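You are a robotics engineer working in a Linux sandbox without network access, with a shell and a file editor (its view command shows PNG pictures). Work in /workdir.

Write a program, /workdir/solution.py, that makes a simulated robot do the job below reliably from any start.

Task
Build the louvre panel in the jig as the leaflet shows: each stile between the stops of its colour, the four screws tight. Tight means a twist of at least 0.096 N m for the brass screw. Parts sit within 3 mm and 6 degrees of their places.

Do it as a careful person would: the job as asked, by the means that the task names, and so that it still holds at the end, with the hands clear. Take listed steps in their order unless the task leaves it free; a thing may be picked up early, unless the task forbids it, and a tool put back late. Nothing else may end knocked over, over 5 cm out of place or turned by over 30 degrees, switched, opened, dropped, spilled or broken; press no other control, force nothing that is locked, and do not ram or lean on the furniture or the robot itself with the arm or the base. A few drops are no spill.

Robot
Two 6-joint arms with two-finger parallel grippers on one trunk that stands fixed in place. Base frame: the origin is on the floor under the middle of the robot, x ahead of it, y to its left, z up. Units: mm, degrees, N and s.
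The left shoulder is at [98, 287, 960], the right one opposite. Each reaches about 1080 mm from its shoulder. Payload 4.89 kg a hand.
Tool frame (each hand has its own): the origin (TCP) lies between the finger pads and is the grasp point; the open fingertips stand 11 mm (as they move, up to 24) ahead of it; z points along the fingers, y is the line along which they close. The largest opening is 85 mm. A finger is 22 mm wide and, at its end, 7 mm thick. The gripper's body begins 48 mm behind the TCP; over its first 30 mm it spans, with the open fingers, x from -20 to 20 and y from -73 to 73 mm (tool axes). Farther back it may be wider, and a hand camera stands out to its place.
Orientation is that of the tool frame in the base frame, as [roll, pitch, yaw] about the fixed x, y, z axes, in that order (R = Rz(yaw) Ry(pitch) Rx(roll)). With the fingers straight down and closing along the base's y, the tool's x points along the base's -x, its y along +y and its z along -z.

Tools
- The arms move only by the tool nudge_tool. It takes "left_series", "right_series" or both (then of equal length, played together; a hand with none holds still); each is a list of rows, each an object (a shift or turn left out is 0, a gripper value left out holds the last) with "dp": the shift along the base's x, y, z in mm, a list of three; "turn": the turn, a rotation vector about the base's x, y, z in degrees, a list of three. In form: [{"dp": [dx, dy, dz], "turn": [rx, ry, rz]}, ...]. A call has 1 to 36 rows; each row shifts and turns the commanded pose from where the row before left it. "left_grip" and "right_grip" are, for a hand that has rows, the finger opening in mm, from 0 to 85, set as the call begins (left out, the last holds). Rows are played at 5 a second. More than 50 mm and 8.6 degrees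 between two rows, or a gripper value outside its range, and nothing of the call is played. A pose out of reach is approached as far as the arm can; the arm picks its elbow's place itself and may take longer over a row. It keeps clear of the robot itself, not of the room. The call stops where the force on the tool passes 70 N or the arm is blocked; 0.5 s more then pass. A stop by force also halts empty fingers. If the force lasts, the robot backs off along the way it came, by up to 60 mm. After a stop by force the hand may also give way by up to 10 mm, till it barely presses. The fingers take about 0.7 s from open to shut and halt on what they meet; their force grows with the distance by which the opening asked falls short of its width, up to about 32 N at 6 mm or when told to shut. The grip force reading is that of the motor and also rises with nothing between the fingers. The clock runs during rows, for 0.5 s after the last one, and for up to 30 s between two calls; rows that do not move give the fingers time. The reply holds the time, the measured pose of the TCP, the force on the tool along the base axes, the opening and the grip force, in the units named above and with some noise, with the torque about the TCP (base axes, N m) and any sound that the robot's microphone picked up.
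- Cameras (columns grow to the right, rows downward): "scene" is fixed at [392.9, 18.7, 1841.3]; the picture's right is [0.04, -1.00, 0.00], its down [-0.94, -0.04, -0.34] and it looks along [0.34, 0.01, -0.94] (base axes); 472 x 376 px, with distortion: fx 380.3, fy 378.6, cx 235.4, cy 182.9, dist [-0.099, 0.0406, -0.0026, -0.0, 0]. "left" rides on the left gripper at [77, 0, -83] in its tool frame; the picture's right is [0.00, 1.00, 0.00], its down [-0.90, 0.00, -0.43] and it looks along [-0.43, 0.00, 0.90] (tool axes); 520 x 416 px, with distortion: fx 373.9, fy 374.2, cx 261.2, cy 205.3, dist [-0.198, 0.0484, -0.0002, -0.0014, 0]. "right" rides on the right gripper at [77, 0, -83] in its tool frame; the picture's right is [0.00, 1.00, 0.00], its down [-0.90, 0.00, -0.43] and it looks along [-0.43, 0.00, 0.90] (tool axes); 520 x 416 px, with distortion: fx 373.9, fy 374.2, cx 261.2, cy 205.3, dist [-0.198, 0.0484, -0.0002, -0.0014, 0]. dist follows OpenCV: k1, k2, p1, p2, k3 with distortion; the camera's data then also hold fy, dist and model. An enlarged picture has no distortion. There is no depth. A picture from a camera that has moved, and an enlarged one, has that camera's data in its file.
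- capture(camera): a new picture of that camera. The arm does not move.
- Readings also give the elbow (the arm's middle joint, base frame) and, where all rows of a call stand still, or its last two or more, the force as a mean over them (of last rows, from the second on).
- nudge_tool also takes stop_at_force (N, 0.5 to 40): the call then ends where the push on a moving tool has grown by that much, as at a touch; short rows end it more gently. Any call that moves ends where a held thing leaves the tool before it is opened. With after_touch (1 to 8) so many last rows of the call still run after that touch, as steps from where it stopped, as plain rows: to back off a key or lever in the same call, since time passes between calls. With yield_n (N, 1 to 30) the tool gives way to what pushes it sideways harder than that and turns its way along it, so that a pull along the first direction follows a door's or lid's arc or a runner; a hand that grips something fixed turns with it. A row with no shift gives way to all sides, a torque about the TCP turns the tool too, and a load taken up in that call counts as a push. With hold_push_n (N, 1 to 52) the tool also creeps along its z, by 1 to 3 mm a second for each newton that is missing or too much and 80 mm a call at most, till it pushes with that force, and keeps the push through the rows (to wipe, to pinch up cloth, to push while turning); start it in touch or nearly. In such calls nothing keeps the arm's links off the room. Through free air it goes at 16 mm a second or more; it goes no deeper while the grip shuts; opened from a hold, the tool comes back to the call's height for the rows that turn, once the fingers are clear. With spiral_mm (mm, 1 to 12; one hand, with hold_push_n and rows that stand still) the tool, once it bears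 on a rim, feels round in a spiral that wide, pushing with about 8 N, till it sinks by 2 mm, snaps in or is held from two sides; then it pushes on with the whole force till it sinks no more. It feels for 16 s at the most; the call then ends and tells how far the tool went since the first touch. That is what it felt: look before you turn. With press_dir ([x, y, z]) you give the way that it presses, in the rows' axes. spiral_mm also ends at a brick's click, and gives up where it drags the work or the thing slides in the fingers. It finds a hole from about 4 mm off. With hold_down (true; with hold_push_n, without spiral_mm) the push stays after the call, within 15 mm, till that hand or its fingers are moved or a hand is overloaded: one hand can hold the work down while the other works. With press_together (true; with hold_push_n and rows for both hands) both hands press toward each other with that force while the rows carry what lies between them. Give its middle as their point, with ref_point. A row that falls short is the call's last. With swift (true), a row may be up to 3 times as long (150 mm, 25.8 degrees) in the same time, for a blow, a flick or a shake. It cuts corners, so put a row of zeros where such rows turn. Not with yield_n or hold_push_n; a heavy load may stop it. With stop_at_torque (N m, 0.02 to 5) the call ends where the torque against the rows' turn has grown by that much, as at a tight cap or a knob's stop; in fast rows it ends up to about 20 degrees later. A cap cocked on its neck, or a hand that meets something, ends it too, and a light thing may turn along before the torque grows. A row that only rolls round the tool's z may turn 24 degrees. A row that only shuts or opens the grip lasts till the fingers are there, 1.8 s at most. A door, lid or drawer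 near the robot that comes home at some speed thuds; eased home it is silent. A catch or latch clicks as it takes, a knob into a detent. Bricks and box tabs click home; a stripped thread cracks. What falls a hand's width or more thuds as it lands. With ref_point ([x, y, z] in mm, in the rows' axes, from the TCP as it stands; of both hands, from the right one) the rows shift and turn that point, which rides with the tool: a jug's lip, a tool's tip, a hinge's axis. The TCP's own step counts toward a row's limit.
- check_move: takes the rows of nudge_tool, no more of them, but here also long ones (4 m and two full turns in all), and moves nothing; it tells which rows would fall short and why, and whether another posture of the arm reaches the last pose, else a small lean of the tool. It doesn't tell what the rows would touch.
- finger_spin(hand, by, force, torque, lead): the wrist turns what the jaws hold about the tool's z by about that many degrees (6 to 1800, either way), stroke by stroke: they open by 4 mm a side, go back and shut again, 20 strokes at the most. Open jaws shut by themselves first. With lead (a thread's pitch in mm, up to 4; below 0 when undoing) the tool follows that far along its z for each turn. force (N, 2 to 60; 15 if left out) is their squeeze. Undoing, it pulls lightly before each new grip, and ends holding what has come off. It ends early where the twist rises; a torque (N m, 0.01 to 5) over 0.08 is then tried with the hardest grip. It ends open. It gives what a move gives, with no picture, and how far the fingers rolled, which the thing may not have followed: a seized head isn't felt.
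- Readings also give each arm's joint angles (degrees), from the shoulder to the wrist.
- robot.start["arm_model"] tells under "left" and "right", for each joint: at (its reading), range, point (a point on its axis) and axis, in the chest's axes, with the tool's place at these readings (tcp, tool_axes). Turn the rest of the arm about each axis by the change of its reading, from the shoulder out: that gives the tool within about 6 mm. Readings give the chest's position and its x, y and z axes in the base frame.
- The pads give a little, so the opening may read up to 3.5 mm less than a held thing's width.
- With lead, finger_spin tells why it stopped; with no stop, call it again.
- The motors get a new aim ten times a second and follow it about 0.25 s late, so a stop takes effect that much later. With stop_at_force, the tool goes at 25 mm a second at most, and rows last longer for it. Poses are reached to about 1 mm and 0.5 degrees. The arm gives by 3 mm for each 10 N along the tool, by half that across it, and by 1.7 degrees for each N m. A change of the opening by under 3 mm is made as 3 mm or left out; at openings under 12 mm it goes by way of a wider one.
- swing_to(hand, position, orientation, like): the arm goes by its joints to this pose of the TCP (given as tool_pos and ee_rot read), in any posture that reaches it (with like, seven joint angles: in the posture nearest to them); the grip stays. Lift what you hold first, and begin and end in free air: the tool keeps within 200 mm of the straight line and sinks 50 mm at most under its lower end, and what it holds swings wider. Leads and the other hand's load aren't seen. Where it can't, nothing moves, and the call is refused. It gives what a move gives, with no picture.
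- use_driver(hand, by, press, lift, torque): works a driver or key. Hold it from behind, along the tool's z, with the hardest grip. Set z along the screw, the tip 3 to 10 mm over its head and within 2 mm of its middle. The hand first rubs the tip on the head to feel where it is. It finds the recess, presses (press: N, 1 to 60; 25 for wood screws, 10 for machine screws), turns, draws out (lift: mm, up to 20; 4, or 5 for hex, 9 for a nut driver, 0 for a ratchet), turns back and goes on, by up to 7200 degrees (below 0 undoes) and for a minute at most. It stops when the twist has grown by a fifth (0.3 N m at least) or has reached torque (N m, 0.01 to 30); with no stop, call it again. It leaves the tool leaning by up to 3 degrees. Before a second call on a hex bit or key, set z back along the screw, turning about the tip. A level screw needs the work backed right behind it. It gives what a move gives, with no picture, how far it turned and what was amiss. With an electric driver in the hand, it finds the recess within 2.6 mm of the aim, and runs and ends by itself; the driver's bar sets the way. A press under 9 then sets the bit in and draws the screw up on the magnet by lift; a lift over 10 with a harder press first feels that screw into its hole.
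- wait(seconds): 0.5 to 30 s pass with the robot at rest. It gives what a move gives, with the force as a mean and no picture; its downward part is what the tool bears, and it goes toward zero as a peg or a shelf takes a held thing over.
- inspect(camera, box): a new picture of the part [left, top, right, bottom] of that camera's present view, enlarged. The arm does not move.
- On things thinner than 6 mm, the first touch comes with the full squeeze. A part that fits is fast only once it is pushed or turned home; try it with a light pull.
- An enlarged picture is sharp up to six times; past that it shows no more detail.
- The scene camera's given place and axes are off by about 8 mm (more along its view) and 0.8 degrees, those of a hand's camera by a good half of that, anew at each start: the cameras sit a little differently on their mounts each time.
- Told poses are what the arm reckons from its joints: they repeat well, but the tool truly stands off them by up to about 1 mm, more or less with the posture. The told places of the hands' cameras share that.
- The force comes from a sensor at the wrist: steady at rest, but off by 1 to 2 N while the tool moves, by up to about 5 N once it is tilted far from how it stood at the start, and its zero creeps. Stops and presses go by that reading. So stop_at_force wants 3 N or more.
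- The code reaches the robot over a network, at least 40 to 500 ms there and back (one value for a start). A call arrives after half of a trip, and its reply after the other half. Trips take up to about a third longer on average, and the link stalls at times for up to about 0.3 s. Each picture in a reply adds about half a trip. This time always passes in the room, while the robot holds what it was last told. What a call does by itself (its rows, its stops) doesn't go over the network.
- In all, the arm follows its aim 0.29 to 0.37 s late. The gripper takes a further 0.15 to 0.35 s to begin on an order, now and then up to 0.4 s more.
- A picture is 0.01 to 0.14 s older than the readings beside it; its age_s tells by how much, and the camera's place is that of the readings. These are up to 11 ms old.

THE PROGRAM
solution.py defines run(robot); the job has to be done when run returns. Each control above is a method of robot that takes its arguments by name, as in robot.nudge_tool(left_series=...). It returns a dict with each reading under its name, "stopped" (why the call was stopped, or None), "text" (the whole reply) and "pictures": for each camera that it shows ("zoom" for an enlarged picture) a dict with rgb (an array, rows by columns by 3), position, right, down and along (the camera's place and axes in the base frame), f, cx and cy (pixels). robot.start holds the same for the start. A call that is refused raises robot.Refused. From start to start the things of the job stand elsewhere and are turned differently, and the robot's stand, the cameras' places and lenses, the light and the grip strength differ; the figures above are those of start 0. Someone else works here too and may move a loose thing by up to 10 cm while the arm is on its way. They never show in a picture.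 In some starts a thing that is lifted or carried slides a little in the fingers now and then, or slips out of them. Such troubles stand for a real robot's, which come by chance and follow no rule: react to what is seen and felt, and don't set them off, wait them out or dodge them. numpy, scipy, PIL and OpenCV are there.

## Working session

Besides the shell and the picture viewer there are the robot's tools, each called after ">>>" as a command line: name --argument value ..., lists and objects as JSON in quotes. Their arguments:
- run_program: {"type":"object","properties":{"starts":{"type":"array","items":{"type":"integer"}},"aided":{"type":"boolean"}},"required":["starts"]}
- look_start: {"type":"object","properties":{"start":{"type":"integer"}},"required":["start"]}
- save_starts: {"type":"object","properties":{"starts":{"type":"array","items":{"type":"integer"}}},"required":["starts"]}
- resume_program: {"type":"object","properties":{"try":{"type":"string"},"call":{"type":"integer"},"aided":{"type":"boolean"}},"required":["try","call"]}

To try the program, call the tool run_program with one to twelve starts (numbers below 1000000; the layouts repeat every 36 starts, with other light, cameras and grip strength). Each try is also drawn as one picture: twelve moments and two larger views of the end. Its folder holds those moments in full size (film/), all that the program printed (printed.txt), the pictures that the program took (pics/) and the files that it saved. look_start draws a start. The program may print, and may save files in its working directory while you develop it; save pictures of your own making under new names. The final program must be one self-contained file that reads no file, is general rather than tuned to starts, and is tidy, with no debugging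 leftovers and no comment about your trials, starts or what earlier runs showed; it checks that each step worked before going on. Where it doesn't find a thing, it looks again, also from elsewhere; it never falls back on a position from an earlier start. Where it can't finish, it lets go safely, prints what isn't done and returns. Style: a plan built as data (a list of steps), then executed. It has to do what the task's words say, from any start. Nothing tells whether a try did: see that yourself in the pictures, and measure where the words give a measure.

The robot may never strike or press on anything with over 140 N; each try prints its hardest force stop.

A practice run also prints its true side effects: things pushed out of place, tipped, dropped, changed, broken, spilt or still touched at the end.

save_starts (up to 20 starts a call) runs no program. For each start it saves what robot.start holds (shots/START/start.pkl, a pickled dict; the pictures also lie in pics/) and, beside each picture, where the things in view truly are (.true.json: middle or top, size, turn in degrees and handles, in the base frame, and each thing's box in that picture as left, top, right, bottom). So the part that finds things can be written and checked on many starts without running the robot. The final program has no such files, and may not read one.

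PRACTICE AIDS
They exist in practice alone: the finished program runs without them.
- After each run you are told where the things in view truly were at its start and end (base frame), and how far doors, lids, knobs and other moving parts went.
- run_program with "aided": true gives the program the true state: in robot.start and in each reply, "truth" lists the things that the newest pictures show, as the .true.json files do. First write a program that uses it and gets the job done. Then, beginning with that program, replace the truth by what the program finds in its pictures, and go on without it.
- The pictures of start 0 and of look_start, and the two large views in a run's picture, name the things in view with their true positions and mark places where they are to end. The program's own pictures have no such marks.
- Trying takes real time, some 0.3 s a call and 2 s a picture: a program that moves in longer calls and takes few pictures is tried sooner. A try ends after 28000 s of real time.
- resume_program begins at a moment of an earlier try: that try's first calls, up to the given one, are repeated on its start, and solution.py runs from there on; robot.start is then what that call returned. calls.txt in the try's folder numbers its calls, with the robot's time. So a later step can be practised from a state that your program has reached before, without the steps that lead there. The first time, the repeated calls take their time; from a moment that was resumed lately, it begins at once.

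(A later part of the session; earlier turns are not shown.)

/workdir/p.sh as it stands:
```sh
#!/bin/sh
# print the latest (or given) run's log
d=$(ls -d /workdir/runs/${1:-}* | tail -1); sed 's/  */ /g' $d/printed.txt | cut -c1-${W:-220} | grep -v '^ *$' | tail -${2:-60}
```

```bash
cd /workdir && cat src/55_woodwork* src/60_slats*
```

```text
# ---------------------------------------------------------------- picking up and setting down

def grasp_pose(width, low, offset, tilt, flip):
    """The tool's pose in a part's frame: across its y, leaning along it, the pads' lowest corner at height low."""
    lean = np.radians(tilt)
    anchor = shift(offset, 0, low + 8 * np.cos(lean) + 11 * abs(np.sin(lean)))
    return anchor @ turn(z=flip) @ turn(y=-tilt) @ FINGERS_DOWN @ shift(z=8 - fingertip(width))


def choose_grasp(hand, name, options, seats, rise=60.0):
    """Of (cost, width, grasp) options, the best one where the part is and at some seat: (width, opening, grasp)."""
    best = NO_WAY, None
    for width in sorted({option[1] for option in options}):
        costs, _, grasps = (np.array(part) for part in zip(*[option for option in options if option[1] == width]))
        if len(seats):
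            costs = costs + np.min([hand.price(seat @ grasps, width + 4, (name,), rise) for seat in seats], 0)
        for spare, extra in ((10, 0.0), (5, 1.5)):
            total = costs + extra + hand.price(hand.world.poses[name] @ grasps, width + spare, (name,), rise)
            if total.min() < best[0]:
                best = total.min(), (width, width + spare, grasps[total.argmin()])
    note("grasp", name, best[0], *(best[1] or ()))  # dev
    return best[1]


def take(hand, name, choice, slack, rise=60.0, touch=False):
    """Grips a thing as chosen, after a last look from above, and lifts it. With touch, feels for the bench first."""
    if choice is None:
        raise Trouble(f"there is no way to grip the {name}")
    world, (width, opening, grasp) = hand.world, choice
    hand.travel(above(world.poses[name] @ grasp, rise), opening)
    view = hand.look()
    keep("hover " + name, view, T=world.poses[name])  # dev
    if not world.refit(name, [view], slack):
        raise Trouble(f"the {name} has been moved")
    goal = world.poses[name] @ grasp
    hand.settle(above(goal, rise))
    met = hand.slide((0, 0, 4 * touch - rise), 6.0)
    if touch and not met:
        hand.slide((0, 0, -7), 3.0, 1.0)
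    if met or distance(hand.pose, goal)[0] > 3.5:
        hand.line(above(hand.aim, rise))
        raise Trouble(f"the fingers met something beside the {name}")
    hand.grip(0)
    note("gripped", hand.gap, hand.force, np.r_[difference(goal, hand.pose)])  # dev
    if abs(hand.gap - width) > 3.5:
        hand.grip(max(opening, hand.gap + 5))
        hand.line(above(hand.aim, rise), 15)
        raise Trouble(f"the fingers did not close on the {name}")
    hand.held, hand.load = name, (world.shapes[name], inverse(hand.pose) @ world.poses[name])
    world.drop(name)
    if hand.line(above(hand.aim, 15), 5) or hand.line(above(hand.aim, rise - 15), 15):
        raise Trouble(f"the {name} did not come up")


def check_load(hand, view, slack):
    """Brings the load's pose in the fingers up to date from a view of the hand's own camera."""
    shape, held = hand.load
    fit = Fit(shape, view.tool @ held, [view], slack)
    keep("load " + hand.held, view, T=fit.pose)  # dev
    note("load", hand.gap, fit.share, fit.support, fit.spread, np.r_[difference(view.tool @ held, fit.pose)])  # dev
    if fit.share < 0.4:
        raise Trouble(f"the {hand.held} has shifted in the fingers")
    hand.load = shape, inverse(view.tool) @ fit.pose
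    view.blinds[1] = shape, fit.pose


def best_seat(hand, seats, rise=60.0):
    """The number of the seat that the hand reaches best with its load."""
    prices = hand.price(np.array(seats) @ inverse(hand.load[1]), hand.gap + 4, rise=rise)
    if prices.min() >= NO_WAY:
        raise Trouble(f"the {hand.held} cannot be brought to its place as it is held")
    return prices.argmin()


def lower(hand, goal, shifts, near=2.2):
    """Lowers the load to the goal, and shifts it a little wherever it is held up. Tells whether it got there."""
    for dp in (None, *shifts):
        if dp is not None:
            hand.line(above(hand.aim, 3), 3)
            hand.settle(moved(goal, (*dp[:2], hand.pose[2, 3] - goal[2, 3])))
        for _ in range(2):
            short = hand.pose[2, 3] - goal[2, 3]
            met = short > 7 and hand.slide((0, 0, 5 - short), 6.0, 3.0)
            met = met or hand.slide((0, 0, goal[2, 3] - 4 - hand.pose[2, 3]), 6.0, 1.0)
            note("down", dp, met, hand.force, hand.torque, np.r_[difference(goal, hand.pose)])  # dev
            if hand.pose[2, 3] - goal[2, 3] < near:
                return True
    return False


def leave(hand, rise=60.0):
    """Lets go of the load where it stands, and rises from it."""
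    shape, held = hand.load
    hand.world.put(hand.held, shape, hand.pose @ held)
    hand.release(hand.gap + 6)
    hand.line(above(hand.aim, rise), 15)


def set_down(hand, seats):
    """Sets the load down gently, at the best of these poses."""
    goal = seats[best_seat(hand, seats)] @ inverse(hand.load[1])
    hand.travel(above(goal, 60))
    if not hand.slide((0, 0, -52), 4.0):
        hand.slide((0, 0, -14), 3.0, 1.0)
    leave(hand)


# ---------------------------------------------------------------- stiles, rails and beads

def pick_woodwork(shop, name, seats):
    hand, world, kind = shop.right, shop.world, kind_of(name)
    if shop.tries or name not in world.poses:
        shop.survey_woodwork()
    if name not in world.poses:
        raise Trouble(f"the {name} is not to be seen")
    T = world.poses[name]
    view = hand.look_at(T[:3, 3], 270, (yaw_of(T) + 180) % 180 - 90, 15, (0, 180, -180, -30, 30, -60, 60, -90, 90))
    keep("pre " + name, view, T=T)  # dev
    if not world.refit(name, [view], kind.slack):
        raise Trouble(f"the {name} is not where it was")
    if kind.shape is BEAD:
        world.poses[name] = bead_way_round(world.poses[name], view)
    length, width, height = kind.shape.size
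    options = [(abs(tilt) / 8 + abs(offset) / 12 + rank * 2.5, width, grasp_pose(width, height / 2 - depth, offset, tilt, flip))
               for rank, depth in enumerate([height - 0.9] if height < 12 else [25, 18, 12])
               for flip in (0, 180) for tilt in range(-40, 41, 8) for offset in np.linspace(-0.16, 0.16, 5) * length]
    take(hand, name, choose_grasp(hand, name, options, seats), (1.5, 3, 1, 0.3, 0.3, 1))


def clear_jig(shop):
    """Looks for the woodwork, and moves what lies on the jig to the bench."""
    world = shop.world
    while True:
        views = shop.survey_woodwork()
        jig = inverse(shop.right.jig)
        for name in (name for name in WOODWORK if name in world.poses):
            if np.all(np.abs(apply(jig @ world.poses[name], world.shapes[name].skin)[:, :2]) < (118, 150), 1).any():
                break
        else:
            return
        length, width, height = world.shapes[name].size
        seats = [T @ flat(0, 0, height / 2, yaw) for yaw in (0, 180)
                 for T in shop.free_spots(views, length + 10, width + 16, (0, -200), (260, 420))]
        if not seats:
            raise Trouble(f"there is no room on the bench for the {name}")
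        pick_woodwork(shop, name, seats)
        set_down(shop.right, seats)


def between_stiles(shop, y, z):
    """The pose midway between the stiles as they lie, at y along the panel and z over the plate."""
    near, far = (apply(shop.world.poses[name], (x, 5, 0))[:2] for name, x in (("red stile", -y), ("blue stile", y)))
    return flat(*(near + far) / 2, PLATE + z, np.degrees(np.arctan2(*(far - near)[::-1])))


def stile_seats(shop, side):
    return [shop.right.jig @ flat(90 * side, 0, 18, 90 * side)]


def rail_seats(shop, side):
    return [between_stiles(shop, 120 * side, 18) @ turn(z=flip) for flip in (0, 180)]


def bead_seats(shop, side):
    return [shop.world.poses["blue stile" if side > 0 else "red stile"] @ shift(z=22)]


def view_panel(shop, stiles=True):
    """Looks at the whole panel and, unless told not to, brings the stiles' poses up to date."""
    view = shop.right.look_at(shop.spot(0, 0, 30), 300)
    keep("panel", view)  # dev
    for name in sorted(shop.seated & {"red stile", "blue stile"}) if stiles else ():
        shop.world.refit(name, [view], (2, 1, 2, 0.2, 0.2, 0.5))
    return view


def panel_offset(shop, view):
    """How far off its known place the panel shows from here. What the hand holds shows just as far off."""
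    world, offsets = shop.world, [(np.inf, np.zeros(3))]
    for name in ("red stile", "blue stile"):
        fit = Fit(world.shapes[name], world.poses[name], [view], (2, 1.5, 2, 0.3, 0.3, 0.2), world.things(skip=(name,)))
        note("offset", name, fit.share, fit.spread, difference(world.poses[name], fit.pose)[0])  # dev
        if fit.share > 0.6:
            offsets.append((fit.spread[0], difference(world.poses[name], fit.pose)[0]))
    return shift(*min(offsets, key=lambda offset: offset[0])[1])


def snug_down(hand, goal, along, out):
    """Lowers a stile or a bead a little inboard, then brings it against the jig's outer stops."""
    inboard = moved(goal, -2 * out)
    hand.settle(above(inboard, hand.pose[2, 3] - goal[2, 3]))
    if not lower(hand, inboard, [1.5 * along, -1.5 * along, -out, 3 * along, -3 * along], 4.5):
        return False
    hand.line(above(hand.aim, 2), 2)
    hand.slide(5 * out, 3.0, 0.5)
    note("against", hand.force, np.r_[difference(goal, hand.pose)])  # dev
    return lower(hand, moved(goal, (*(hand.pose - goal)[:2, 3], 0)), [-out, out])


def miss_of(T, seat, reach):
    """How far a part's two ends, so far from its middle, are off their places."""
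    ends = [(-reach, 0, 0), (reach, 0, 0)]
    return apply(T, ends) - apply(seat, ends)


def fit_woodwork(shop, name, seats_of, side):
    hand, world = shop.right, shop.world
    shop.park(shop.left)
    if hand.held != name:
        pick_woodwork(shop, name, seats_of(shop, side))
    way = best_seat(hand, seats_of(shop, side))
    hand.travel(above(seats_of(shop, side)[way] @ inverse(hand.load[1]), 62))
    view = hand.look()
    check_load(hand, view, (6, 0.4, 5, 0.4, 6, 0.4))
    seat = seats_of(shop, side)[way]
    along, out = seat[:3, 0], -seat[:3, 1]
    if seats_of is rail_seats:
        goal = panel_offset(shop, view) @ seat @ inverse(hand.load[1])
        hand.settle(above(goal, 62))
        down = lower(hand, goal, [out, -out, 1.5 * along, -1.5 * along, 2 * out, -2 * out])
    else:
        goal = seat @ shift(-shop.misses.get(name, 0.0)) @ inverse(hand.load[1])
        down = snug_down(hand, goal, along, out)
    if not down:
        hand.line(above(hand.aim, 62 + goal[2, 3] - hand.pose[2, 3]), 10)
        raise Trouble(f"the {name} does not go down into its place")
    leave(hand)
    view = view_panel(shop, stiles=seats_of is not bead_seats)
    if not world.refit(name, [view], (4, 3, 2, 0.5, 1, 1.5)):
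        raise Trouble(f"the {name} is not to be seen in its place")
    miss = miss_of(world.poses[name], seats_of(shop, side)[way], HOLE_X)
    note("MISS", name, miss.ravel())  # dev
    allowed = 1.5 + 0.15 * shop.tries if seats_of is bead_seats else 2.3
    if abs(miss.mean(0) @ along) > allowed or np.abs(miss).max() > 2.5:
        shop.misses[name] = shop.misses.get(name, 0.0) + np.clip(0.7 * miss.mean(0) @ along, -1, 1)
        raise Trouble(f"the {name} is not quite in its place")
    shop.seated.add(name)


# ---------------------------------------------------------------- slats
# The grooves slope so that only the right hand can follow them; the left one fetches the slats for it.

HANDOVER = flat(640, -20, 900, 90)
SLAT_GRASP = grasp_pose(7, 10, -20, 0, 0)


def pick_slat(shop, name):
    hand, world = shop.left, shop.world
    if shop.tries or name not in world.poses:
        shop.survey_supplies()
    if name not in world.poses:
        raise Trouble("no slat is to be seen")
    view = hand.look_at(world.poses[name][:3, 3], 250, (yaw_of(world.poses[name]) + 90) % 180 - 90, 15)
    keep("pre " + name, view)  # dev
    if not world.refit(name, [view], (4, 4, 1, 2, 0.3, 2)):
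        raise Trouble("the slat is not where it was")
    options = [(abs(tilt - 30) / 8 + abs(offset - 52) / 12, 7.0, turn(z=flip) @ grasp_pose(7, -1, -offset, tilt, 0))
               for flip in (0, 180) for tilt in (24, 30, 38) for offset in (44, 52, 60)]
    take(hand, name, choose_grasp(hand, name, options, (), 50.0), (1.5, 2, 1, 1, 0.3, 1), 50.0)


def hand_over(shop):
    """Passes the slat from the left hand to the right one."""
    left, right, world = shop.left, shop.right, shop.world
    name, held = left.held, left.load[1]
    if inverse(held)[0, 3] < 0:
        held = held @ turn(z=180)
    left.load = SLAT, held
    left.travel(HANDOVER @ inverse(held))
    world.put(name, SLAT, left.pose @ held)
    try:
        view = right.look_at(apply(world.poses[name], (-20, 0, 0)), 210, 20, 45, (0, 15, 30), grip=50.0)
        view.blinds.append((gripper_shape(left.gap), left.pose))
        keep("handover", view, T=world.poses[name])  # dev
        if not world.refit(name, [view], (6, 2, 6, 1, 6, 1)):
            raise Trouble("the slat has shifted in the left hand")
        slat = world.poses[name]
        goal = slat @ SLAT_GRASP
        right.travel(goal @ shift(z=-30), 22.0)
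    finally:
        world.drop(name)
    right.settle(goal @ shift(z=-30))
    if right.slide(goal[:3, 3] - right.pose[:3, 3], 4.0):
        right.line(right.aim @ shift(z=-30))
        raise Trouble("the right hand met the slat")
    right.settle(goal)
    right.grip(0)
    note("taken over", right.gap, right.force, right.torque, np.r_[difference(goal, right.pose)])  # dev
    if abs(right.gap - 7) > 3:
        right.grip(22)
        right.line(right.aim @ shift(z=-30))
        raise Trouble("the right hand did not get the slat")
    right.held, right.load = name, (SLAT, inverse(right.pose) @ slat)
    left.release(22)
    left.line(left.aim @ shift(z=-60), 20)


def slide_down(hand, length, force):
    """Goes along the grooves by whole steps of the arm. Tells whether it met something."""
    steps = int(round(length / np.sqrt(2)))
    marks = [*range(2, abs(steps), 2), abs(steps)]
    return hand.play([moved(hand.aim, np.sign(steps) * k * np.array([0, 1, -1])) for k in marks], stop_at_force=force)


def fit_slat(shop, name, y):
    hand, world = shop.right, shop.world

    def place():
        return between_stiles(shop, y, 19) @ turn(x=45)

    def short():
        return (inverse(seat) @ hand.pose @ hand.load[1])[2, 3]

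    if hand.held != name:
        if shop.left.held != name:
            shop.park(hand)
            pick_slat(shop, name)
        hand_over(shop)
    shop.park(shop.left)
    hand.travel(place() @ shift(z=54) @ inverse(hand.load[1]))
    for dx, dy in ((0, 0), (0, -0.8), (1, 0), (-1, 0), (0, 0.8), (1.8, -0.4), (-1.8, -0.4), (0, -1.6)):
        view = hand.look()
        check_load(hand, view, (4, 0.3, 1, 0.5, 3, 0.3))
        seat = panel_offset(shop, view) @ place()
        goals = np.array([seat @ shift(dx, dy, z) @ inverse(hand.load[1]) for z in range(12, 55)])
        stop = 12 + np.argmax(hand.room(goals, 11.0) > 0.5)
        hand.settle(goals[-1])
        note("slat at", dx, dy, stop, (inverse(seat) @ hand.pose @ hand.load[1]))  # dev
        met = slide_down(hand, short() - stop, 4.0)
        left_to_go = short()
        note("slid", met, left_to_go, hand.force, hand.torque)  # dev
        if left_to_go < 29:
            break
        slide_down(hand, left_to_go - 54, 15.0)
    else:
        raise Trouble("the slat does not enter its grooves")
    hand.release(11)
    slide_down(hand, -18, 15.0)
    push = seat @ shift(y=4) @ grasp_pose(0, 19, -10, 0, 0)
    hand.line(push @ shift(z=-left_to_go - 8), grip=0)
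    met = slide_down(hand, left_to_go + 9, 5.0)
    note("pushed", met, (inverse(push) @ hand.pose)[:3, 3], hand.force)  # dev
    hand.line(hand.aim @ shift(z=-50), 15)
    view = view_panel(shop)
    world.put(name, SLAT, place())
    if not world.refit(name, [view], (2, 0.7, 5, 1.5, 1.5, 0.5)):
        raise Trouble("the slat is not to be seen in its grooves")
    miss = miss_of(world.poses[name], place(), 80)
    note("MISS", name, miss.ravel())  # dev
    if miss[:, 2].max() > 1.8 or np.linalg.norm(miss, axis=1).max() > 3.5:
        raise Trouble("the slat is not home")
    shop.seated.add(name)
```

```bash
cd /workdir && cat src/70_screws* src/80_driver* src/90_plan* devlib.py
```

```text
# ---------------------------------------------------------------- screws
# The left hand stands each screw in its hole, holding it by the head.

SCREWS = [f"screw {k}" for k in range(1, 5)]
BEAD_TOP = PLATE + 44
STARTED, DRIVEN = BEAD_TOP + 3, BEAD_TOP - 8  # the height of a screw's middle, stood in its hole and tight
SCREW_SPOTS = [(120, 230), (150, 420), (-40, 260), (-40, 450), (220, 120), (0, 0), (-60, -200)]  # where to look for loose ones


def head_grasp(lean):
    """The tool's pose in a standing screw's frame, with the head just inside the pads' ends."""
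    return shift(z=10) @ turn(y=-lean) @ FINGERS_DOWN @ shift(-3, 0, 4.5 - fingertip(9))


def lying_grasp(yaw, tilt):
    """The tool's pose in a lying screw's frame, with the pads' lowest corner on the bench.

    At yaw 0 or 180 the pads meet the sides of the head; at 90 or 270 they meet the screw's two ends."""
    x, height, width = (9.9, 4.65, 9.0) if yaw % 180 == 0 else (0.0, 3.4, 24.0)
    sin, cos = abs(np.sin(np.radians(tilt))), np.cos(np.radians(tilt))
    inset = np.clip(0.35 * height / max(sin, 0.01), height / (sin + cos), 11)
    depth = (height - inset * sin) / cos
    anchor = turn(y=-83) @ shift(x, 0, height - 3.4) @ turn(z=yaw) @ turn(y=-tilt)
    return anchor @ FINGERS_DOWN @ shift(np.sign(tilt) * (inset - 11), 0, depth - fingertip(width))


def facing(point, z, turns):
    """Upright poses over a point, turned by these angles from the left arm's heading."""
    return [flat(*point[:2], z, heading("left", point) + yaw) for yaw in turns]


def look_down_at(shop, point, far):
    return shop.left.look_at(point, far, heading("left", point), 10)


def standing_screws(shop):
    world = shop.world
    if shop.tries or "screw block" not in world.poses:
        shop.survey_supplies()
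    if "screw block" not in world.poses:
        return []
    view = shop.left.look_at(apply(world.poses["screw block"], (0, 0, 15)), 220, tilt=20)
    keep("block", view)  # dev
    if not world.refit("screw block", [view], (4, 4, 0, 0, 0, 2)):
        raise Trouble("the screw block is not where it was")
    fits = [Fit(SCREW, world.poses["screw block"] @ shift(x, 0, 16), [view], (1.5, 1.5, 0, 1, 1, 0), world.things())
            for x in (-75, -25, 25, 75)]
    note("standing", np.array([fit.share for fit in fits]))  # dev
    return [facing(fit.pose[:3, 3], BENCH + 16, [0])[0] for fit in fits if fit.share > 0.6]


def screw_lying_near(shop, point):
    """The pose of the screw that lies within a few cm of a point, from close by; None if there is none."""
    kind, others = KINDS["screw"], shop.world.things(skip=("bench", "leaflet", "wall", "tools"))
    view = look_down_at(shop, point, 170)
    keep("lying", view)  # dev
    fits = [kind.fit(T, [view], others) for score, T in kind.guesses([view], point, (35, 35), 2, others) if score > 0.3]
    best = max(fits, key=lambda fit: fit.share, default=None)
    note("lying", *([best.share, best.pose] if best else []))  # dev
    return best.pose if best and best.share > 0.8 else None


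def lying_screw(shop):
    kind, others = KINDS["screw"], shop.world.things(skip=("bench", "wall", "tools"))
    for x, y in SCREW_SPOTS:
        view, = shop.overview(shop.left, [(x, y)], 300)
        guesses = [T for score, T in kind.guesses([view], shop.spot(x, y), (220, 220), 6, others) if score > 0.35]
        fits = sorted((kind.fit(T, [view], others) for T in guesses), key=lambda fit: -fit.share)
        note("loose", *[np.r_[fit.share, fit.pose[:2, 3].round()] for fit in fits])  # dev
        for fit in fits[:3]:
            T = screw_lying_near(shop, fit.pose[:3, 3]) if fit.share > 0.75 else None
            if T is not None:
                return T
    raise Trouble("no screw is to be seen")


def handy_rests(shop):
    """Free places on the bench where a screw would lie with its head toward the left arm."""
    spots = [shop.spot(x, y) for x in range(-120, 81, 40) for y in range(200, 481, 40)]
    rests = np.array([facing(spot, BENCH, [180])[0] @ KINDS["screw"].rest for spot in spots])
    room = gaps_to(rests[:, None, :3, 3], np.zeros(1), shop.world.things(skip=("bench",)))
    prices = shop.left.price(rests @ lying_grasp(0, -60), 19.0, ("bench",), 30.0) + 0.1 * np.maximum(60 - room, 0)
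    return list(rests[np.argsort(prices)[:4]])


def lay_handy(shop, name):
    """Lays a screw that cannot be taken by its head where it can."""
    hand, rests = shop.left, handy_rests(shop)
    options = [(abs(tilt) / 10 + extra, width, lying_grasp(yaw, tilt)) for tilt in range(-48, 49, 8)
               for width, yaws, extra in ((9.0, (0, 180), 0), (24.0, (90, 270), 3)) for yaw in yaws]
    take(hand, name, choose_grasp(hand, name, options, rests, 30.0), (0, 1.5, 1.5, 5, 0, 0), 30.0, touch=True)
    set_down(hand, rests)


def pick_screw(shop, name, seats):
    hand, world = shop.left, shop.world
    for other in set(SCREWS) - shop.seated:
        world.drop(other)
    standing = standing_screws(shop) if shop.block_in_use or shop.tries else []
    shop.block_in_use = len(standing) > 1
    if standing:
        world.put(name, SCREW, standing[0])
        options = [(abs(lean - 15) / 8 + abs(yaw) / 30, 9.0, turn(z=yaw) @ head_grasp(lean))
                   for lean in (10, 16, 22, 28, 34) for yaw in (0, -25, 25, -50, 50)]
        return take(hand, name, choose_grasp(hand, name, options, seats, 30.0), (2, 2, 0, 1, 1, 0), 30.0)
    T = lying_screw(shop)
    for _ in range(2):
        world.put(name, SCREW, T)
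        options = [((60 - tilt) / 4, 9.0, lying_grasp(0, -tilt)) for tilt in (60, 56, 52, 48)]
        choice = choose_grasp(hand, name, options, seats, 30.0)
        if choice is not None:
            return take(hand, name, choice, (0, 1.5, 1.5, 5, 0, 0), 30.0, touch=True)
        lay_handy(shop, name)
        T = screw_lying_near(shop, world.poses.pop(name)[:3, 3])
        if T is None:
            break
    raise Trouble("the screw does not lie where it can be taken")


def find_hole(shop, side, end):
    hand = shop.left
    point = apply(hand.jig, (95 * side, HOLE_X * end, 44))
    view = look_down_at(shop, point, 160)
    keep("hole", view)  # dev
    fit = Fit(HOLE, shift(*point), [view], (3, 3, 0, 0, 0, 0))
    note("hole", fit.share, fit.pose[:3, 3], fit.pose[:3, 3] - point)  # dev
    if fit.share < 0.7:
        raise Trouble("the screw hole is not to be seen")
    return fit.pose[:3, 3]


def fit_screw(shop, name, side, end):
    hand, world = shop.left, shop.world
    shop.park(shop.right)
    hole = find_hole(shop, side, end)
    seats = facing(hole, STARTED, range(-45, 46, 15))
    if hand.held != name:
        pick_screw(shop, name, seats)
    seat = seats[best_seat(hand, [above(seat, 1) for seat in seats], 30.0)]
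    hand.travel(above(seat, 21) @ inverse(hand.load[1]))
    for dx, dy in ((0, 0), (0, 0), (1, 0), (-1, 0), (0, 1), (0, -1), (1, 1), (-1, -1), (1, -1), (-1, 1)):
        check_load(hand, hand.look(), (1.5, 0.5, 1.5, 3, 10, 0))
        goal = seat @ shift(dx, dy) @ inverse(hand.load[1])
        hand.settle(above(goal, 14))
        met = hand.slide((0, 0, -14), 4.0, 1.0)
        short = hand.pose[2, 3] - goal[2, 3]
        note("screw down", dx, dy, met, hand.force, np.r_[difference(goal, hand.pose)])  # dev
        if short < 2.5:
            break
        hand.line(above(hand.aim, 21 - short), 6)
    else:
        raise Trouble("the screw does not enter its hole")
    leave(hand, 30.0)
    world.put(name, SCREW, seat)
    view = hand.look()
    keep("stood", view)  # dev
    if not world.refit(name, [view], (1.5, 1.5, 0.5, 2, 2, 0)):
        world.drop(name)
        raise Trouble("the screw does not stand in its hole")
    world.put(name, SCREW, facing(world.poses[name][:3, 3], STARTED, [0])[0])
    shop.seated.add(name)


# ---------------------------------------------------------------- the electric driver
# It runs while it is pushed onto a screw, until its clutch clicks.

DRIVER_SLACK = (3, 1, 4, 1, 5, 1)


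def driver_seats(shop, name):
    """The driver's poses with its tip on a screw's head."""
    head = apply(shop.world.poses[name], (0, 0, 12))
    return facing(head, head[2] + BIT, [yaw + flip for yaw in range(-45, 46, 15) for flip in (0, 180)])


def pick_driver(shop):
    hand, world = shop.left, shop.world
    if shop.tries or "driver" not in world.poses:
        shop.survey_supplies()
    if "driver" not in world.poses:
        raise Trouble("the electric driver is not to be seen")
    options = [(abs(lean - 20) / 4, 42.0, turn(z=flip) @ shift(z=-22) @ turn(y=-lean) @ FINGERS_DOWN)
               for flip in (0, 180) for lean in (16, 20, 24, 28)]
    seats = [above(seat, 2) for seat in driver_seats(shop, SCREWS[0])]
    take(hand, "driver", choose_grasp(hand, "driver", options, seats, 85.0), (3, 3, 1, 0.5, 0.5, 3), 85.0)
    shop.driver_home = above(hand.pose @ hand.load[1], -85)


def check_driver(hand):
    """Looks down the driver, and brings its pose in the fingers up to date."""
    view = hand.look()
    check_load(hand, view, DRIVER_SLACK)
    driver = view.blinds.pop()[1]
    tip = Fit(TIP, driver @ shift(z=-BIT), [view], (1, 1, 0, 0, 0, 0))
    note("tip", tip.share, (inverse(driver) @ tip.pose)[:3, 3])  # dev
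    if tip.share > 0.6:
        hand.load = DRIVER, inverse(view.tool) @ tip.pose @ shift(z=BIT)
    view.blinds.append((DRIVER, view.tool @ hand.load[1]))
    return view


def withdraw(hand, idle):
    """Takes the twist off the bit, which would else cling to the screw, and draws it out."""
    for _ in range(5):
        twist = hand.torque[2] - idle
        note("twist", twist, hand.force, hand.torque, hand.pose)  # dev
        if abs(twist) < 0.06:
            break
        hand.play([moved(hand.aim, dr=(0, 0, np.sign(twist) * max(0.5, round(3.4 * abs(twist)) / 2)))] * 3)
    for _ in range(6):
        hand.play([above(hand.aim, 2)] * 3)
        note("up", hand.force, hand.torque, hand.pose)  # dev
    hand.line(above(hand.aim, 16), 8)


def tighten(shop, name):
    hand, world = shop.left, shop.world
    if hand.held != "driver":
        pick_driver(shop)
    way = best_seat(hand, [above(seat, 2) for seat in driver_seats(shop, name)], 20.0)
    hand.travel(above(driver_seats(shop, name)[way], 22) @ inverse(hand.load[1]))
    world.refit(name, [check_driver(hand)], (1, 1, 0, 0, 0, 0))
    dx, dy = ((0, 0), (0, 0), (1, 0), (-1, 0), (0, 1), (0, -1))[shop.tries % 6]
    goal = driver_seats(shop, name)[way] @ shift(dx, dy) @ inverse(hand.load[1])
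    hand.line(above(goal, 6), 6)
    hand.settle(above(goal, 6))
    hand.slide((0, 0, -10), 4.0, 1.0)
    idle, height, tight = hand.torque[2], np.inf, False
    while height - hand.pose[2, 3] > 1.0 and not tight:
        height = hand.pose[2, 3]
        hand.play([hand.aim] * 15, hold_push_n=10, press_dir=[0, 0, -1])
        tight = "click" in str(hand.reply.get("heard")) or abs(hand.torque[2] - idle) > 0.25
        note("drive", hand.force, hand.torque, np.r_[difference(goal, hand.pose)], hand.gap)  # dev
    sunk = apply(hand.pose @ hand.load[1], (0, 0, -BIT))[2] - 10
    withdraw(hand, idle)
    world.poses[name][2, 3] = np.clip(sunk, DRIVEN, STARTED)
    note("SUNK", name, tight, sunk)  # dev
    keep("driven", hand.look())  # dev
    if not tight or sunk > DRIVEN + 3:
        raise Trouble("the screw has not been driven home")


def put_driver_back(shop):
    hand = shop.left
    if hand.held != "driver":
        return
    hand.travel(above(shop.driver_home, 85) @ inverse(hand.load[1]))
    view = check_driver(hand)
    socket = Fit(SOCKET, flat(*shop.driver_home[:2, 3], BENCH + 70, 0), [view], (6, 6, 0, 0, 0, 0))
    note("socket", socket.share, socket.pose[:3, 3] - shop.driver_home[:3, 3])  # dev
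    if socket.share < 0.7:
        raise Trouble("the driver's place is not to be seen")
    goal = flat(*socket.pose[:2, 3], BENCH + 226.5, yaw_of(shop.driver_home)) @ inverse(hand.load[1])
    hand.settle(above(goal, 75))
    if not lower(hand, goal, [(2, 0), (-2, 0), (0, 2), (0, -2)]):
        hand.line(above(hand.aim, 85 + goal[2, 3] - hand.pose[2, 3]), 10)
        raise Trouble("the driver does not go into its place")
    leave(hand, 70.0)


# ---------------------------------------------------------------- the plan

def park_hands(shop):
    shop.park(shop.left)
    shop.park(shop.right)


PLAN = [
    ("find the jig", Shop.set_up),
    ("find the slats, screws and tools", Shop.survey_supplies),
    ("clear the jig", clear_jig),
    ("lay the red stile", fit_woodwork, "red stile", stile_seats, -1),
    ("lay the blue stile", fit_woodwork, "blue stile", stile_seats, 1),
    ("fit the left rail", fit_woodwork, "rail 1", rail_seats, 1),
    ("fit the right rail", fit_woodwork, "rail 2", rail_seats, -1),
    *((f"slide in {name}", fit_slat, name, y) for name, y in zip(SLATS, range(80, -81, -32))),
    ("lay the far bead", fit_woodwork, "bead 1", bead_seats, 1),
    ("lay the near bead", fit_woodwork, "bead 2", bead_seats, -1),
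    *((f"stand {name} in its hole", fit_screw, name, *corner) for name, corner in zip(SCREWS, itertools.product((1, -1), (-1, 1)))),
    *((f"tighten {name}", tighten, name) for name in SCREWS),
    ("put the driver back", put_driver_back),
    ("clear the hands", park_hands),
]
TRIES = 6


def recover(shop):
    """After a trouble: notices what has slipped out of a hand."""
    for hand in (shop.left, shop.right):
        hand.rest()
        if hand.held and hand.gap < 2.5:
            print(f"The {hand.held} has slipped out of the {hand.side} hand.")
            hand.held = hand.load = None


def attempt(shop, title, action, *details):
    """Does a step, trying again after a trouble. Tells whether it is done."""
    for shop.tries in range(TRIES):
        try:
            action(shop, *details)
            return True
        except (Trouble, shop.robot.Refused) as trouble:
            print(f"{title}: {trouble}")
            note("TROUBLE", title, trouble, shop.left.reply["stopped"], shop.right.reply["stopped"])  # dev
            recover(shop)
    return False


def run(robot):
    shop = Shop(robot)
    for number, step in enumerate(PLAN):
        if not attempt(shop, *step):
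            print("Not done: " + "; ".join(title for title, *_ in PLAN[number:]))
            return
    print("The panel is built.")


import pickle,time,traceback,os
np.set_printoptions(precision=2,suppress=True,linewidth=200)
CALLS=[0];CLOCK=[0];LOG=[]
class Spy:
    def __init__(s,r): s._r=r;s.start=r.start;s.Refused=r.Refused;s.truth=r.start.get('truth')
    def __getattr__(s,n):
        f=getattr(s._r,n)
        def g(**k):
            r=f(**k);CALLS[0]+=1;CLOCK[0]=r.get('clock',CLOCK[0])
            if r.get('truth'): s.truth=r['truth']
            for key in r:
                if 'sound' in key or 'heard' in key: note('SOUND',r[key])
            if r.get('stopped') and 'stop_at_force' not in k: note('STOP',n,r['stopped'])
            return r
        return g
def note(*a):
    print('[%d %.0f]'%(CALLS[0],CLOCK[0]),*[pp(x) for x in a])
def pp(x):
    if isinstance(x,np.ndarray) and x.shape==(4,4): return '<%s r%s>'%(x[:3,3].round(1),Rotation.from_matrix(x[:3,:3]).as_euler('xyz',degrees=True).round(1))
    if isinstance(x,(float,np.floating)): return '%.2f'%x
    return x
def keep(tag,view,**k):
    v=View.__new__(View);v.__dict__.update(view.__dict__);v.rgb=np.clip(view.rgb,0,255).astype(np.uint8);v.smooth=None
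    v.blinds=[(s.__dict__,T) for s,T in view.blinds]
    pickle.dump((v.__dict__,k),open('v%04d_%s.pkl'%(CALLS[0],tag.replace(' ','_')),'wb'))
def named(s):
    for k,v in [*globals().items(),*(('STILE["%s"]'%k,v) for k,v in STILE.items())]:
        if v is s: return k
    return s.__dict__
def unnamed(v):
    if isinstance(v,str): return eval(v)
    s=Shape.__new__(Shape);s.__dict__.update(v);return s
def checkpoint(job,tag):
    d=dict(calls=CALLS[0],poses=job.world.poses,shapes={k:named(v) for k,v in job.world.shapes.items()},
        hands={h.side:dict(mount=h.mount,tint=h.tint,aim=h.aim,jig=h.jig,held=h.held,pose=h.pose,gap=h.gap,load=h.load and (named(h.load[0]),h.load[1])) for h in(job.left,job.right)},
        job={k:v for k,v in job.__dict__.items() if k not in('robot','world','left','right')})
    pickle.dump(d,open('ck_%s.pkl'%tag,'wb'))
def restore(job,path):
    d=pickle.load(open(path,'rb'));CALLS[0]=d['calls'];job.world.poses=d['poses']
    for k,v in d['shapes'].items(): job.world.shapes[k]=unnamed(v)
    for h in(job.left,job.right):
        h.__dict__.update(d['hands'][h.side])
        if h.load: h.load=unnamed(h.load[0]),h.load[1]
    job.__dict__.update(d['job'])
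def run(robot):
    shop=Shop(Spy(robot));first=0;t0=time.process_time()
    if RESUME: restore(shop,RESUME[0]);first=RESUME[1]
    try:
        for number,step in list(enumerate(PLAN))[first:LAST]:
            if number in SKIP: continue
            ok=attempt(shop,*step)
            if not ok: note('FAILED',number,step[0]);break
            shop.right.rest();checkpoint(shop,'%02d'%(number+1));note('DONE',number,step[0],'tries',shop.tries,'cpu',time.process_time()-t0)
        else: note('ALL DONE')
    except Exception: traceback.print_exc(file=__import__('sys').stdout)
    print(' '*3000)
RESUME=None;LAST=99;SKIP=()
```

```bash
cd /workdir && ls runs | tail -5 && W=170 ./p.sh 027 75 && cat ed.py && cat dev.py
```

```text
023_start0
024_start0
025_start0
026_start0
027_start0
[752 1451] up [-0.4 -0.59 -5.04] [0.11 0.43 0.03] <[872.8 -18.8 996.8] r[-179.9 20.3 124.1]>
[753 1453] up [-0.34 -0.29 -5.39] [0.13 0.36 0.04] <[872.4 -18.7 999.1] r[180. 20.2 124. ]>
[754 1454] up [ 0.83 -0.57 -2.57] [ 0.06 0.15 -0.03] <[ 873.5 -19.2 1002.1] r[179.7 20.6 123.8]>
[755 1456] SUNK screw 1 True 788.41
[758 1459] DONE 19 tighten screw 1 tries 0 cpu 0.39
tighten screw 2: the left hand was held up on its way
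[759 1461] TROUBLE tighten screw 2 the left hand was held up on its way None None
[763 1465] load 42.00 1.00 1.00 [0.53 0.32 0.33 0.21 0.32 0.8 ] [-0.03 -0.23 -0.05 0.24 0.09 0.2 ]
[763 1465] tip 0.56 [ 0.1 0.33 -220. ]
[763 1465] refit screw 2 0.00 0.00 <[873.8 120.3 799. ] r[ -0. 0. -20.2]> [ 0.24 0. 0. -0. 0. 0. ]
[769 1477] drive [-0.46 -0.83 5.08] [0.08 0.33 0. ] [-1.16 0.72 -4.14 0.19 0.02 -0.1 ] 42.00
[770 1481] drive [-0.61 -0.89 5.5 ] [ 0.09 0.39 -0.01] [-0.96 0.62 -8.74 0.15 0.1 -0.14] 42.00
[771 1485] SOUND click
[771 1485] drive [-0.51 -0.9 5.96] [0.06 0.4 0.61] [ -0.86 0.82 -12.64 0.06 0.06 0.96] 42.00
[771 1485] twist 0.65 [-0.51 -0.9 5.96] [0.06 0.4 0.61] <[873. 120.8 995.3] r[-179.9 20.4 115.5]>
[772 1487] twist 0.38 [-0.1 -1. 7.44] [0.14 0.38 0.34] <[873.1 121.2 995.3] r[-179.8 20.5 115.9]>
[773 1489] twist 0.30 [-0.67 -0.12 7.42] [0.22 0.47 0.26] <[872.9 120.8 995.3] r[-179.9 20.4 116.4]>
[774 1490] twist 0.34 [-0.84 -0.19 7.22] [0.2 0.47 0.3 ] <[872.9 120.8 995.3] r[-179.9 20.4 116.5]>
[775 1492] twist 0.18 [-0.67 -0.74 7.02] [0.08 0.51 0.14] <[872.9 121. 995.3] r[-179.9 20.5 117. ]>
[777 1495] up [-0.5 -1.14 3.21] [0.09 0.42 0.12] <[872.8 121.1 995.3] r[-179.9 20.6 117.3]>
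[778 1496] up [-0.54 -1.32 1.24] [0.08 0.42 0.12] <[873.3 121.2 995.3] r[-179.7 20.5 117.4]>
[779 1498] up [-0.21 -1.22 -3.93] [0.1 0.38 0.11] <[873.2 121. 995.4] r[-179.8 20.5 117.4]>
[780 1500] up [-0.07 -0.92 -6.11] [0.06 0.42 0.09] <[873.1 120.8 997.3] r[-179.8 20.4 117.4]>
[781 1501] up [-0.04 -0.74 -6.39] [0.05 0.4 0.1 ] <[873.2 120.7 999.5] r[-179.8 20.5 117.4]>
[782 1503] up [-0.08 -0.85 -6.82] [0.06 0.43 0.09] <[ 873. 120.2 1000.9] r[-179.8 20.4 117.4]>
[783 1504] SUNK screw 2 True 788.37
[786 1507] DONE 20 tighten screw 2 tries 1 cpu 0.63
[789 1512] load 42.00 1.00 1.00 [0.53 0.32 0.32 0.21 0.32 0.79] [ 0.1 -0.28 0.02 0.27 0.1 0.01]
[789 1512] tip 0.68 [ 0.15 -0.07 -220. ]
[789 1512] refit screw 3 0.57 0.57 <[683.2 -19.6 799. ] r[ 0. -0. -35.2]> [-0.1 -0.08 0. 0. -0. -0. ]
[795 1524] drive [-0.05 0.3 4.72] [ 0.24 0.26 -0.04] [-0.82 0.57 -4.51 0.07 -0.08 -0.18] 42.00
[796 1528] drive [-0.08 0.6 5.4 ] [ 0.3 0.33 -0.05] [-0.62 0.07 -8.61 0.15 0.02 -0.22] 42.00
[797 1532] drive [-0.3 0.52 5.61] [0.24 0.35 0.14] [ -0.92 0.47 -12.61 0.05 0.01 0.08] 42.00
[798 1536] drive [-0.14 0.51 6.56] [0.26 0.33 0.28] [ -0.62 0.17 -12.71 0.15 0.02 0.38] 42.00
[798 1536] twist 0.32 [-0.14 0.51 6.56] [0.26 0.33 0.28] <[682.8 -19.5 995.2] r[180. 20.6 99.9]>
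[799 1537] SOUND click
[799 1537] twist 0.40 [ 0.25 -0.35 5.76] [0.08 0.27 0.36] <[682.9 -19.3 995.2] r[-179.9 20.7 100.5]>
[800 1539] twist 0.31 [-0.42 -0.41 6.43] [0.1 0.44 0.27] <[682.4 -19.2 995.2] r[180. 20.8 100.6]>
[801 1540] twist 0.22 [-0.09 -0.16 6.35] [0.15 0.29 0.18] <[682.9 -19.4 995.2] r[-179.9 20.7 101. ]>
[802 1542] twist 0.08 [-0.24 -0.62 6.55] [0.16 0.42 0.04] <[682.7 -19.2 995.2] r[-179.9 20.8 101.5]>
[804 1545] up [ 0.76 -0.15 4.57] [ 0.17 0.23 -0.01] <[682.6 -19.6 995.2] r[180. 20.7 102.1]>
[805 1547] up [ 1.11 -0.36 1.18] [ 0.11 0.21 -0.02] <[682.5 -19.4 995.2] r[180. 20.7 102.1]>
[806 1548] up [ 1.24 -0.34 -3.76] [ 0.15 0.22 -0.03] <[682.7 -19.6 995.6] r[180. 20.6 102.1]>
[807 1550] up [ 1.01 -0.03 -4.44] [ 0.16 0.2 -0.03] <[683. -19.9 998.2] r[180. 20.6 102.1]>
[808 1551] up [ 0.84 -0.18 -5.02] [ 0.23 0.2 -0.03] <[683.1 -20.1 999.7] r[-179.9 20.5 102.1]>
[809 1553] up [ 0.81 -0.67 -2.63] [ 0.05 0.16 -0.06] <[ 683.3 -19.9 1003.3] r[-180. 20.8 102. ]>
[810 1554] SUNK screw 3 True 788.29
[813 1557] DONE 21 tighten screw 3 tries 0 cpu 0.87
[816 1561] load 42.00 1.00 1.00 [0.54 0.32 0.33 0.21 0.32 0.8 ] [ 0.03 -0.04 0.02 0.37 0.04 0.06]
[816 1561] tip 0.94 [ 0.33 -0.45 -220. ]
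[816 1561] refit screw 4 0.33 0.33 <[684. 120.4 799. ] r[ 0. -0. -25.6]> [-0.07 -0.05 0. 0. -0. -0. ]
[821 1572] drive [-0.58 -0.72 5.06] [ 0.08 0.49 -0.04] [-0.82 0.91 -4. -0.11 0.37 -0.19] 42.00
[822 1576] drive [-0.59 -0.63 5.54] [ 0.05 0.58 -0.06] [-0.42 1.11 -8.9 -0.14 0.46 -0.13] 42.00
[823 1580] SOUND click
[823 1580] drive [-0.6 -1.04 5.74] [0.02 0.54 0.49] [ -0.22 0.81 -12.5 -0.2 0.33 0.91] 42.00
[823 1580] twist 0.53 [-0.6 -1.04 5.74] [0.02 0.54 0.49] <[684.4 121.5 995.4] r[-179.5 21.2 110.1]>
[824 1581] twist 0.20 [-1.07 -0.37 7.6 ] [0.06 0.63 0.16] <[684.8 121.8 995.3] r[-179.4 21.2 110.4]>
[825 1583] twist 0.14 [-0.4 -0.36 7.86] [0.08 0.51 0.1 ] <[684.2 122. 995.3] r[-179.5 21.3 110.8]>
[826 1585] twist 0.09 [-0.91 -0.27 8.02] [0.11 0.52 0.05] <[684.2 121.6 995.3] r[-179.6 21.2 111.1]>
[827 1586] twist 0.03 [-1.09 -0.5 7.84] [ 0.1 0.59 -0.01] <[684.6 121.6 995.3] r[-179.5 21.2 111.8]>
[828 1588] up [-0.5 -0.7 4.07] [ 0.07 0.49 -0.01] <[684.1 121.6 995.3] r[-179.6 21.2 111.8]>
[829 1589] up [-0.6 -0.85 -0.85] [ 0.06 0.55 -0.01] <[684.7 121.5 995.4] r[-179.4 21.2 111.8]>
[830 1591] up [-0.32 -0.59 -4.7 ] [0.06 0.46 0. ] <[684.6 121.1 996.5] r[-179.6 21.2 111.7]>
[831 1592] up [-0.18 -0.75 -5.13] [0.09 0.34 0.03] <[684.4 120.9 999. ] r[-179.7 21.2 111.7]>
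[832 1594] up [-0.01 -0.4 -5.39] [ 0.09 0.36 -0.01] <[ 684.2 120.7 1000.3] r[-179.8 21.2 111.7]>
[833 1596] up [ 0.11 -0.97 -5.58] [ 0.09 0.13 -0.03] <[ 684.5 121.8 1004.5] r[179.9 21.4 111.5]>
[834 1597] SUNK screw 4 True 788.51
[837 1600] DONE 22 tighten screw 4 tries 0 cpu 1.08
[840 1606] load 42.00 1.00 1.00 [0.54 0.32 0.33 0.21 0.32 0.8 ] [-0.35 0.48 0.07 -0.16 0.17 -0.15]
[840 1606] tip 0.89 [ -0.01 -0.06 -220. ]
[840 1606] socket 1.00 [ 0.4 1.83 -156.64]
[845 1619] down None True [ 0.9 -0.3 -2.1] [0.06 0.25 0.05] [-0.43 -0.36 0.86 -0.21 -0.04 -0.06]
[848 1624] DONE 23 put the driver back tries 0 cpu 1.19
[850 1628] DONE 24 clear the hands tries 0 cpu 1.21
[850 1628] ALL DONE
def sub(f,a,b,n=1):
    import glob
    f=glob.glob('/workdir/src/%s*'%f)[0]
    s=open(f).read();assert s.count(a)>=1,(f,a);open(f,'w').write(s.replace(a,b) if n==0 else s.replace(a,b,n))
def cut(f,a,b,new):
    "replace from a up to (not including) b"
    import glob
    f=glob.glob('/workdir/src/%s*'%f)[0]
    s=open(f).read();i=s.index(a);j=s.index(b,i) if b else len(s);open(f,'w').write(s[:i]+new+s[j:])
import glob,pickle,os,sys,time,json
for f in sorted(glob.glob('/workdir/src/[0-4]*.py')): exec(compile(open(f).read(),f,'exec'))
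from PIL import Image
np.set_printoptions(precision=2,suppress=True,linewidth=200)
def draw(view,things,scale=1,gamma=1,others=(),im=None):
    if im is None:
        im=cv2.resize((255*np.clip(view.rgb/255,0,1)**gamma).astype(np.uint8),None,fx=scale,fy=scale,interpolation=cv2.INTER_CUBIC)
    for shape,T in things:
        m,h=shape.pieces(apply(inverse(T),view.pose[:3,3]));m=apply(T,m);h=h@T[:3,:3].T
        if not len(m): continue
        k=view.sees(m,[o for o in others if o[1] is not T],shape)
        for a,b in zip(view.project((m-.5*h)[k]),view.project((m+.5*h)[k])):
            cv2.line(im,tuple(np.round(((a+.5)*scale-.5)*16).astype(int)),tuple(np.round(((b+.5)*scale-.5)*16).astype(int)),(0,255,255),1,cv2.LINE_AA,4)
    return im
def save(ims,cols,name='/workdir/pics/s.png',scale=1):
    h=max(i.shape[0] for i in ims);w=max(i.shape[1] for i in ims)
    W=np.zeros(((len(ims)+cols-1)//cols*h,cols*w,3),np.uint8)
    for k,i in enumerate(ims):
        if i.ndim==2: i=np.dstack([i]*3)
        W[k//cols*h:k//cols*h+i.shape[0],k%cols*w:k%cols*w+i.shape[1]]=np.clip(i,0,255)
    if scale!=1: W=cv2.resize(W,None,fx=scale,fy=scale,interpolation=cv2.INTER_AREA)
    Image.fromarray(W).save(name)
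def label(im,t):
    im=np.ascontiguousarray(np.clip(im,0,255).astype(np.uint8))
    cv2.putText(im,str(t),(4,16),0,.5,(0,0,0),3);cv2.putText(im,str(t),(4,16),0,.5,(255,255,0),1);return im
def edge_offsets(shape,pairs,width=2.5):
    "pairs: (view,T,others). per-edge offset perpendicular to the edge, in the shape's frame"
    A={};
    for v,T,o in pairs:
        t=Trace(v,shape,T,o,6)
        if not len(t.points): continue
        J=slopes(lambda d:t.predict(T@shift(*d)),3);f,w=t.match(np.zeros(len(J)),width)
        for e,j,a,b in zip(t.owners,J,f,w): A.setdefault(e,[]).append((*j,a,b))
    out={}
    for e,r in sorted(A.items()):
        r=np.array(r);J=r[:,:3];d=np.zeros(3)
        for c in(4,2,1,1):
            w=r[:,4]/(1+((r[:,3]-J@d)/c)**2)
            N=J.T@(J*w[:,None])+np.eye(3)*2;d=np.linalg.solve(N,J.T@(w*r[:,3]))
        out[e]=(d,len(r),w.mean())
    return out
def param_fit(build,p0,T0,stations,others=(),iters=4,free=(1,1,1,.01,.01,1),cam=(.5,.5,.5,.08,.08,.08),width=3):
    "stations: list of lists of views sharing one camera pose"
    names=list(p0);p=np.array([p0[k] for k in names],float);n=len(p);T=T0.copy();ns=len(stations)
    dc=np.zeros((ns,6));base=[[v.pose.copy() for v in st] for st in stations]
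    for it in range(iters):
        S=build(**dict(zip(names,p)));E=S.edges
        dE=[(build(**dict(zip(names,p+d*.05))).edges-E)/.05 for d in np.eye(n)]
        rows=[];F=[];W=[]
        for k,st in enumerate(stations):
            for v,b in zip(st,base[k]):
                v.pose=nudged(b,dc[k]);t=Trace(v,S,T,others,8)
                if not len(t.points): continue
                a,bb=E[t.owners,0],E[t.owners,1];fr=(np.sum((t.points-a)*(bb-a),1)/np.sum((bb-a)**2,1))[:,None]
                Jo=slopes(lambda d:t.predict(nudged(T,d)),6);Jc=slopes(lambda d:t.predict(T,nudged(v.pose,d)),6)
                J=np.zeros((len(Jo),n+6+6*ns));J[:,n:n+6]=Jo;J[:,n+6+6*k:n+12+6*k]=Jc
                for i,e in enumerate(dE): J[:,i]=np.sum(Jo[:,:3]*(e[t.owners,0]*(1-fr)+e[t.owners,1]*fr),1)
                f,w=t.match(np.zeros(len(J)),width if it<2 else 1.5);rows.append(J);F.append(f);W.append(w)
        J=np.vstack(rows);F=np.concatenate(F);W=np.concatenate(W);sig=np.r_[np.full(n,2.),free,np.tile(cam,ns)];d=np.zeros(len(sig));cur=np.r_[np.zeros(n+6),dc.ravel()]
        for c in(3,2,1,1):
            w=W/(1+((F-J@d)/c)**2);N=J.T@(J*w[:,None])+np.diag(sig**-2);d=np.linalg.solve(N,J.T@(w*F)-cur/sig**2)
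        p+=d[:n];T=nudged(T,d[n:n+6]);dc+=d[n+6:].reshape(ns,6)
    sd=np.sqrt(np.diag(np.linalg.inv(N)))
    print(' '.join('%s=%.2f(%.2f)'%x for x in zip(names,p,sd)),'| pose',T[:3,3],round(yaw_of(T),2),'res',np.median(abs(F-J@d)).round(2))
    return dict(zip(names,p)),T
def load(run):
    D=pickle.load(open(glob.glob('/workdir/runs/%s*/d.pkl'%run)[0] if not os.path.exists(run) else run,'rb'))
    return {d['side'][0]+d['tag']:d for d in D}
def mkview(d,mount=np.eye(4),tint=(1,1,1)):
    return View(d['pic'],d['gap'],mount,tint)
RUNS={0:'009_start0',**{s:'010_start%d'%s for s in(9,21,22,24,32,33)}}
def setup(s):
    D=load(RUNS[s]);C=pickle.load(open('/workdir/cal.pkl','rb'));V={}
    for h in'rl':
        m,J=C[s,h];t=tint_from(mkview(D[h+'c0'],m),J)
        V.update({k:mkview(d,m,t) for k,d in D.items() if k[0]==h})
    return D,V,C[s,'r'][1]
def kept(path):
    d,k=pickle.load(open(glob.glob(path)[0],'rb'));v=View.__new__(View);v.__dict__.update(d);v.rgb=v.rgb.astype(np.float32);v.smooth=cv2.GaussianBlur(v.rgb,(0,0),.7)
    def sh(x):
        s=Shape.__new__(Shape);s.__dict__.update(x);return s
    v.blinds=[(sh(a),T) for a,T in v.blinds];v.k=k;return v
def note(*a): print(*a)
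def keep(*a,**k): pass
def pic(path):
    path=glob.glob(path)[0];j=json.load(open(path[:-4]+'.json'));j['rgb']=np.array(Image.open(path).convert('RGB'));return j
def ck(path): return pickle.load(open(glob.glob(path)[0],'rb'))
```

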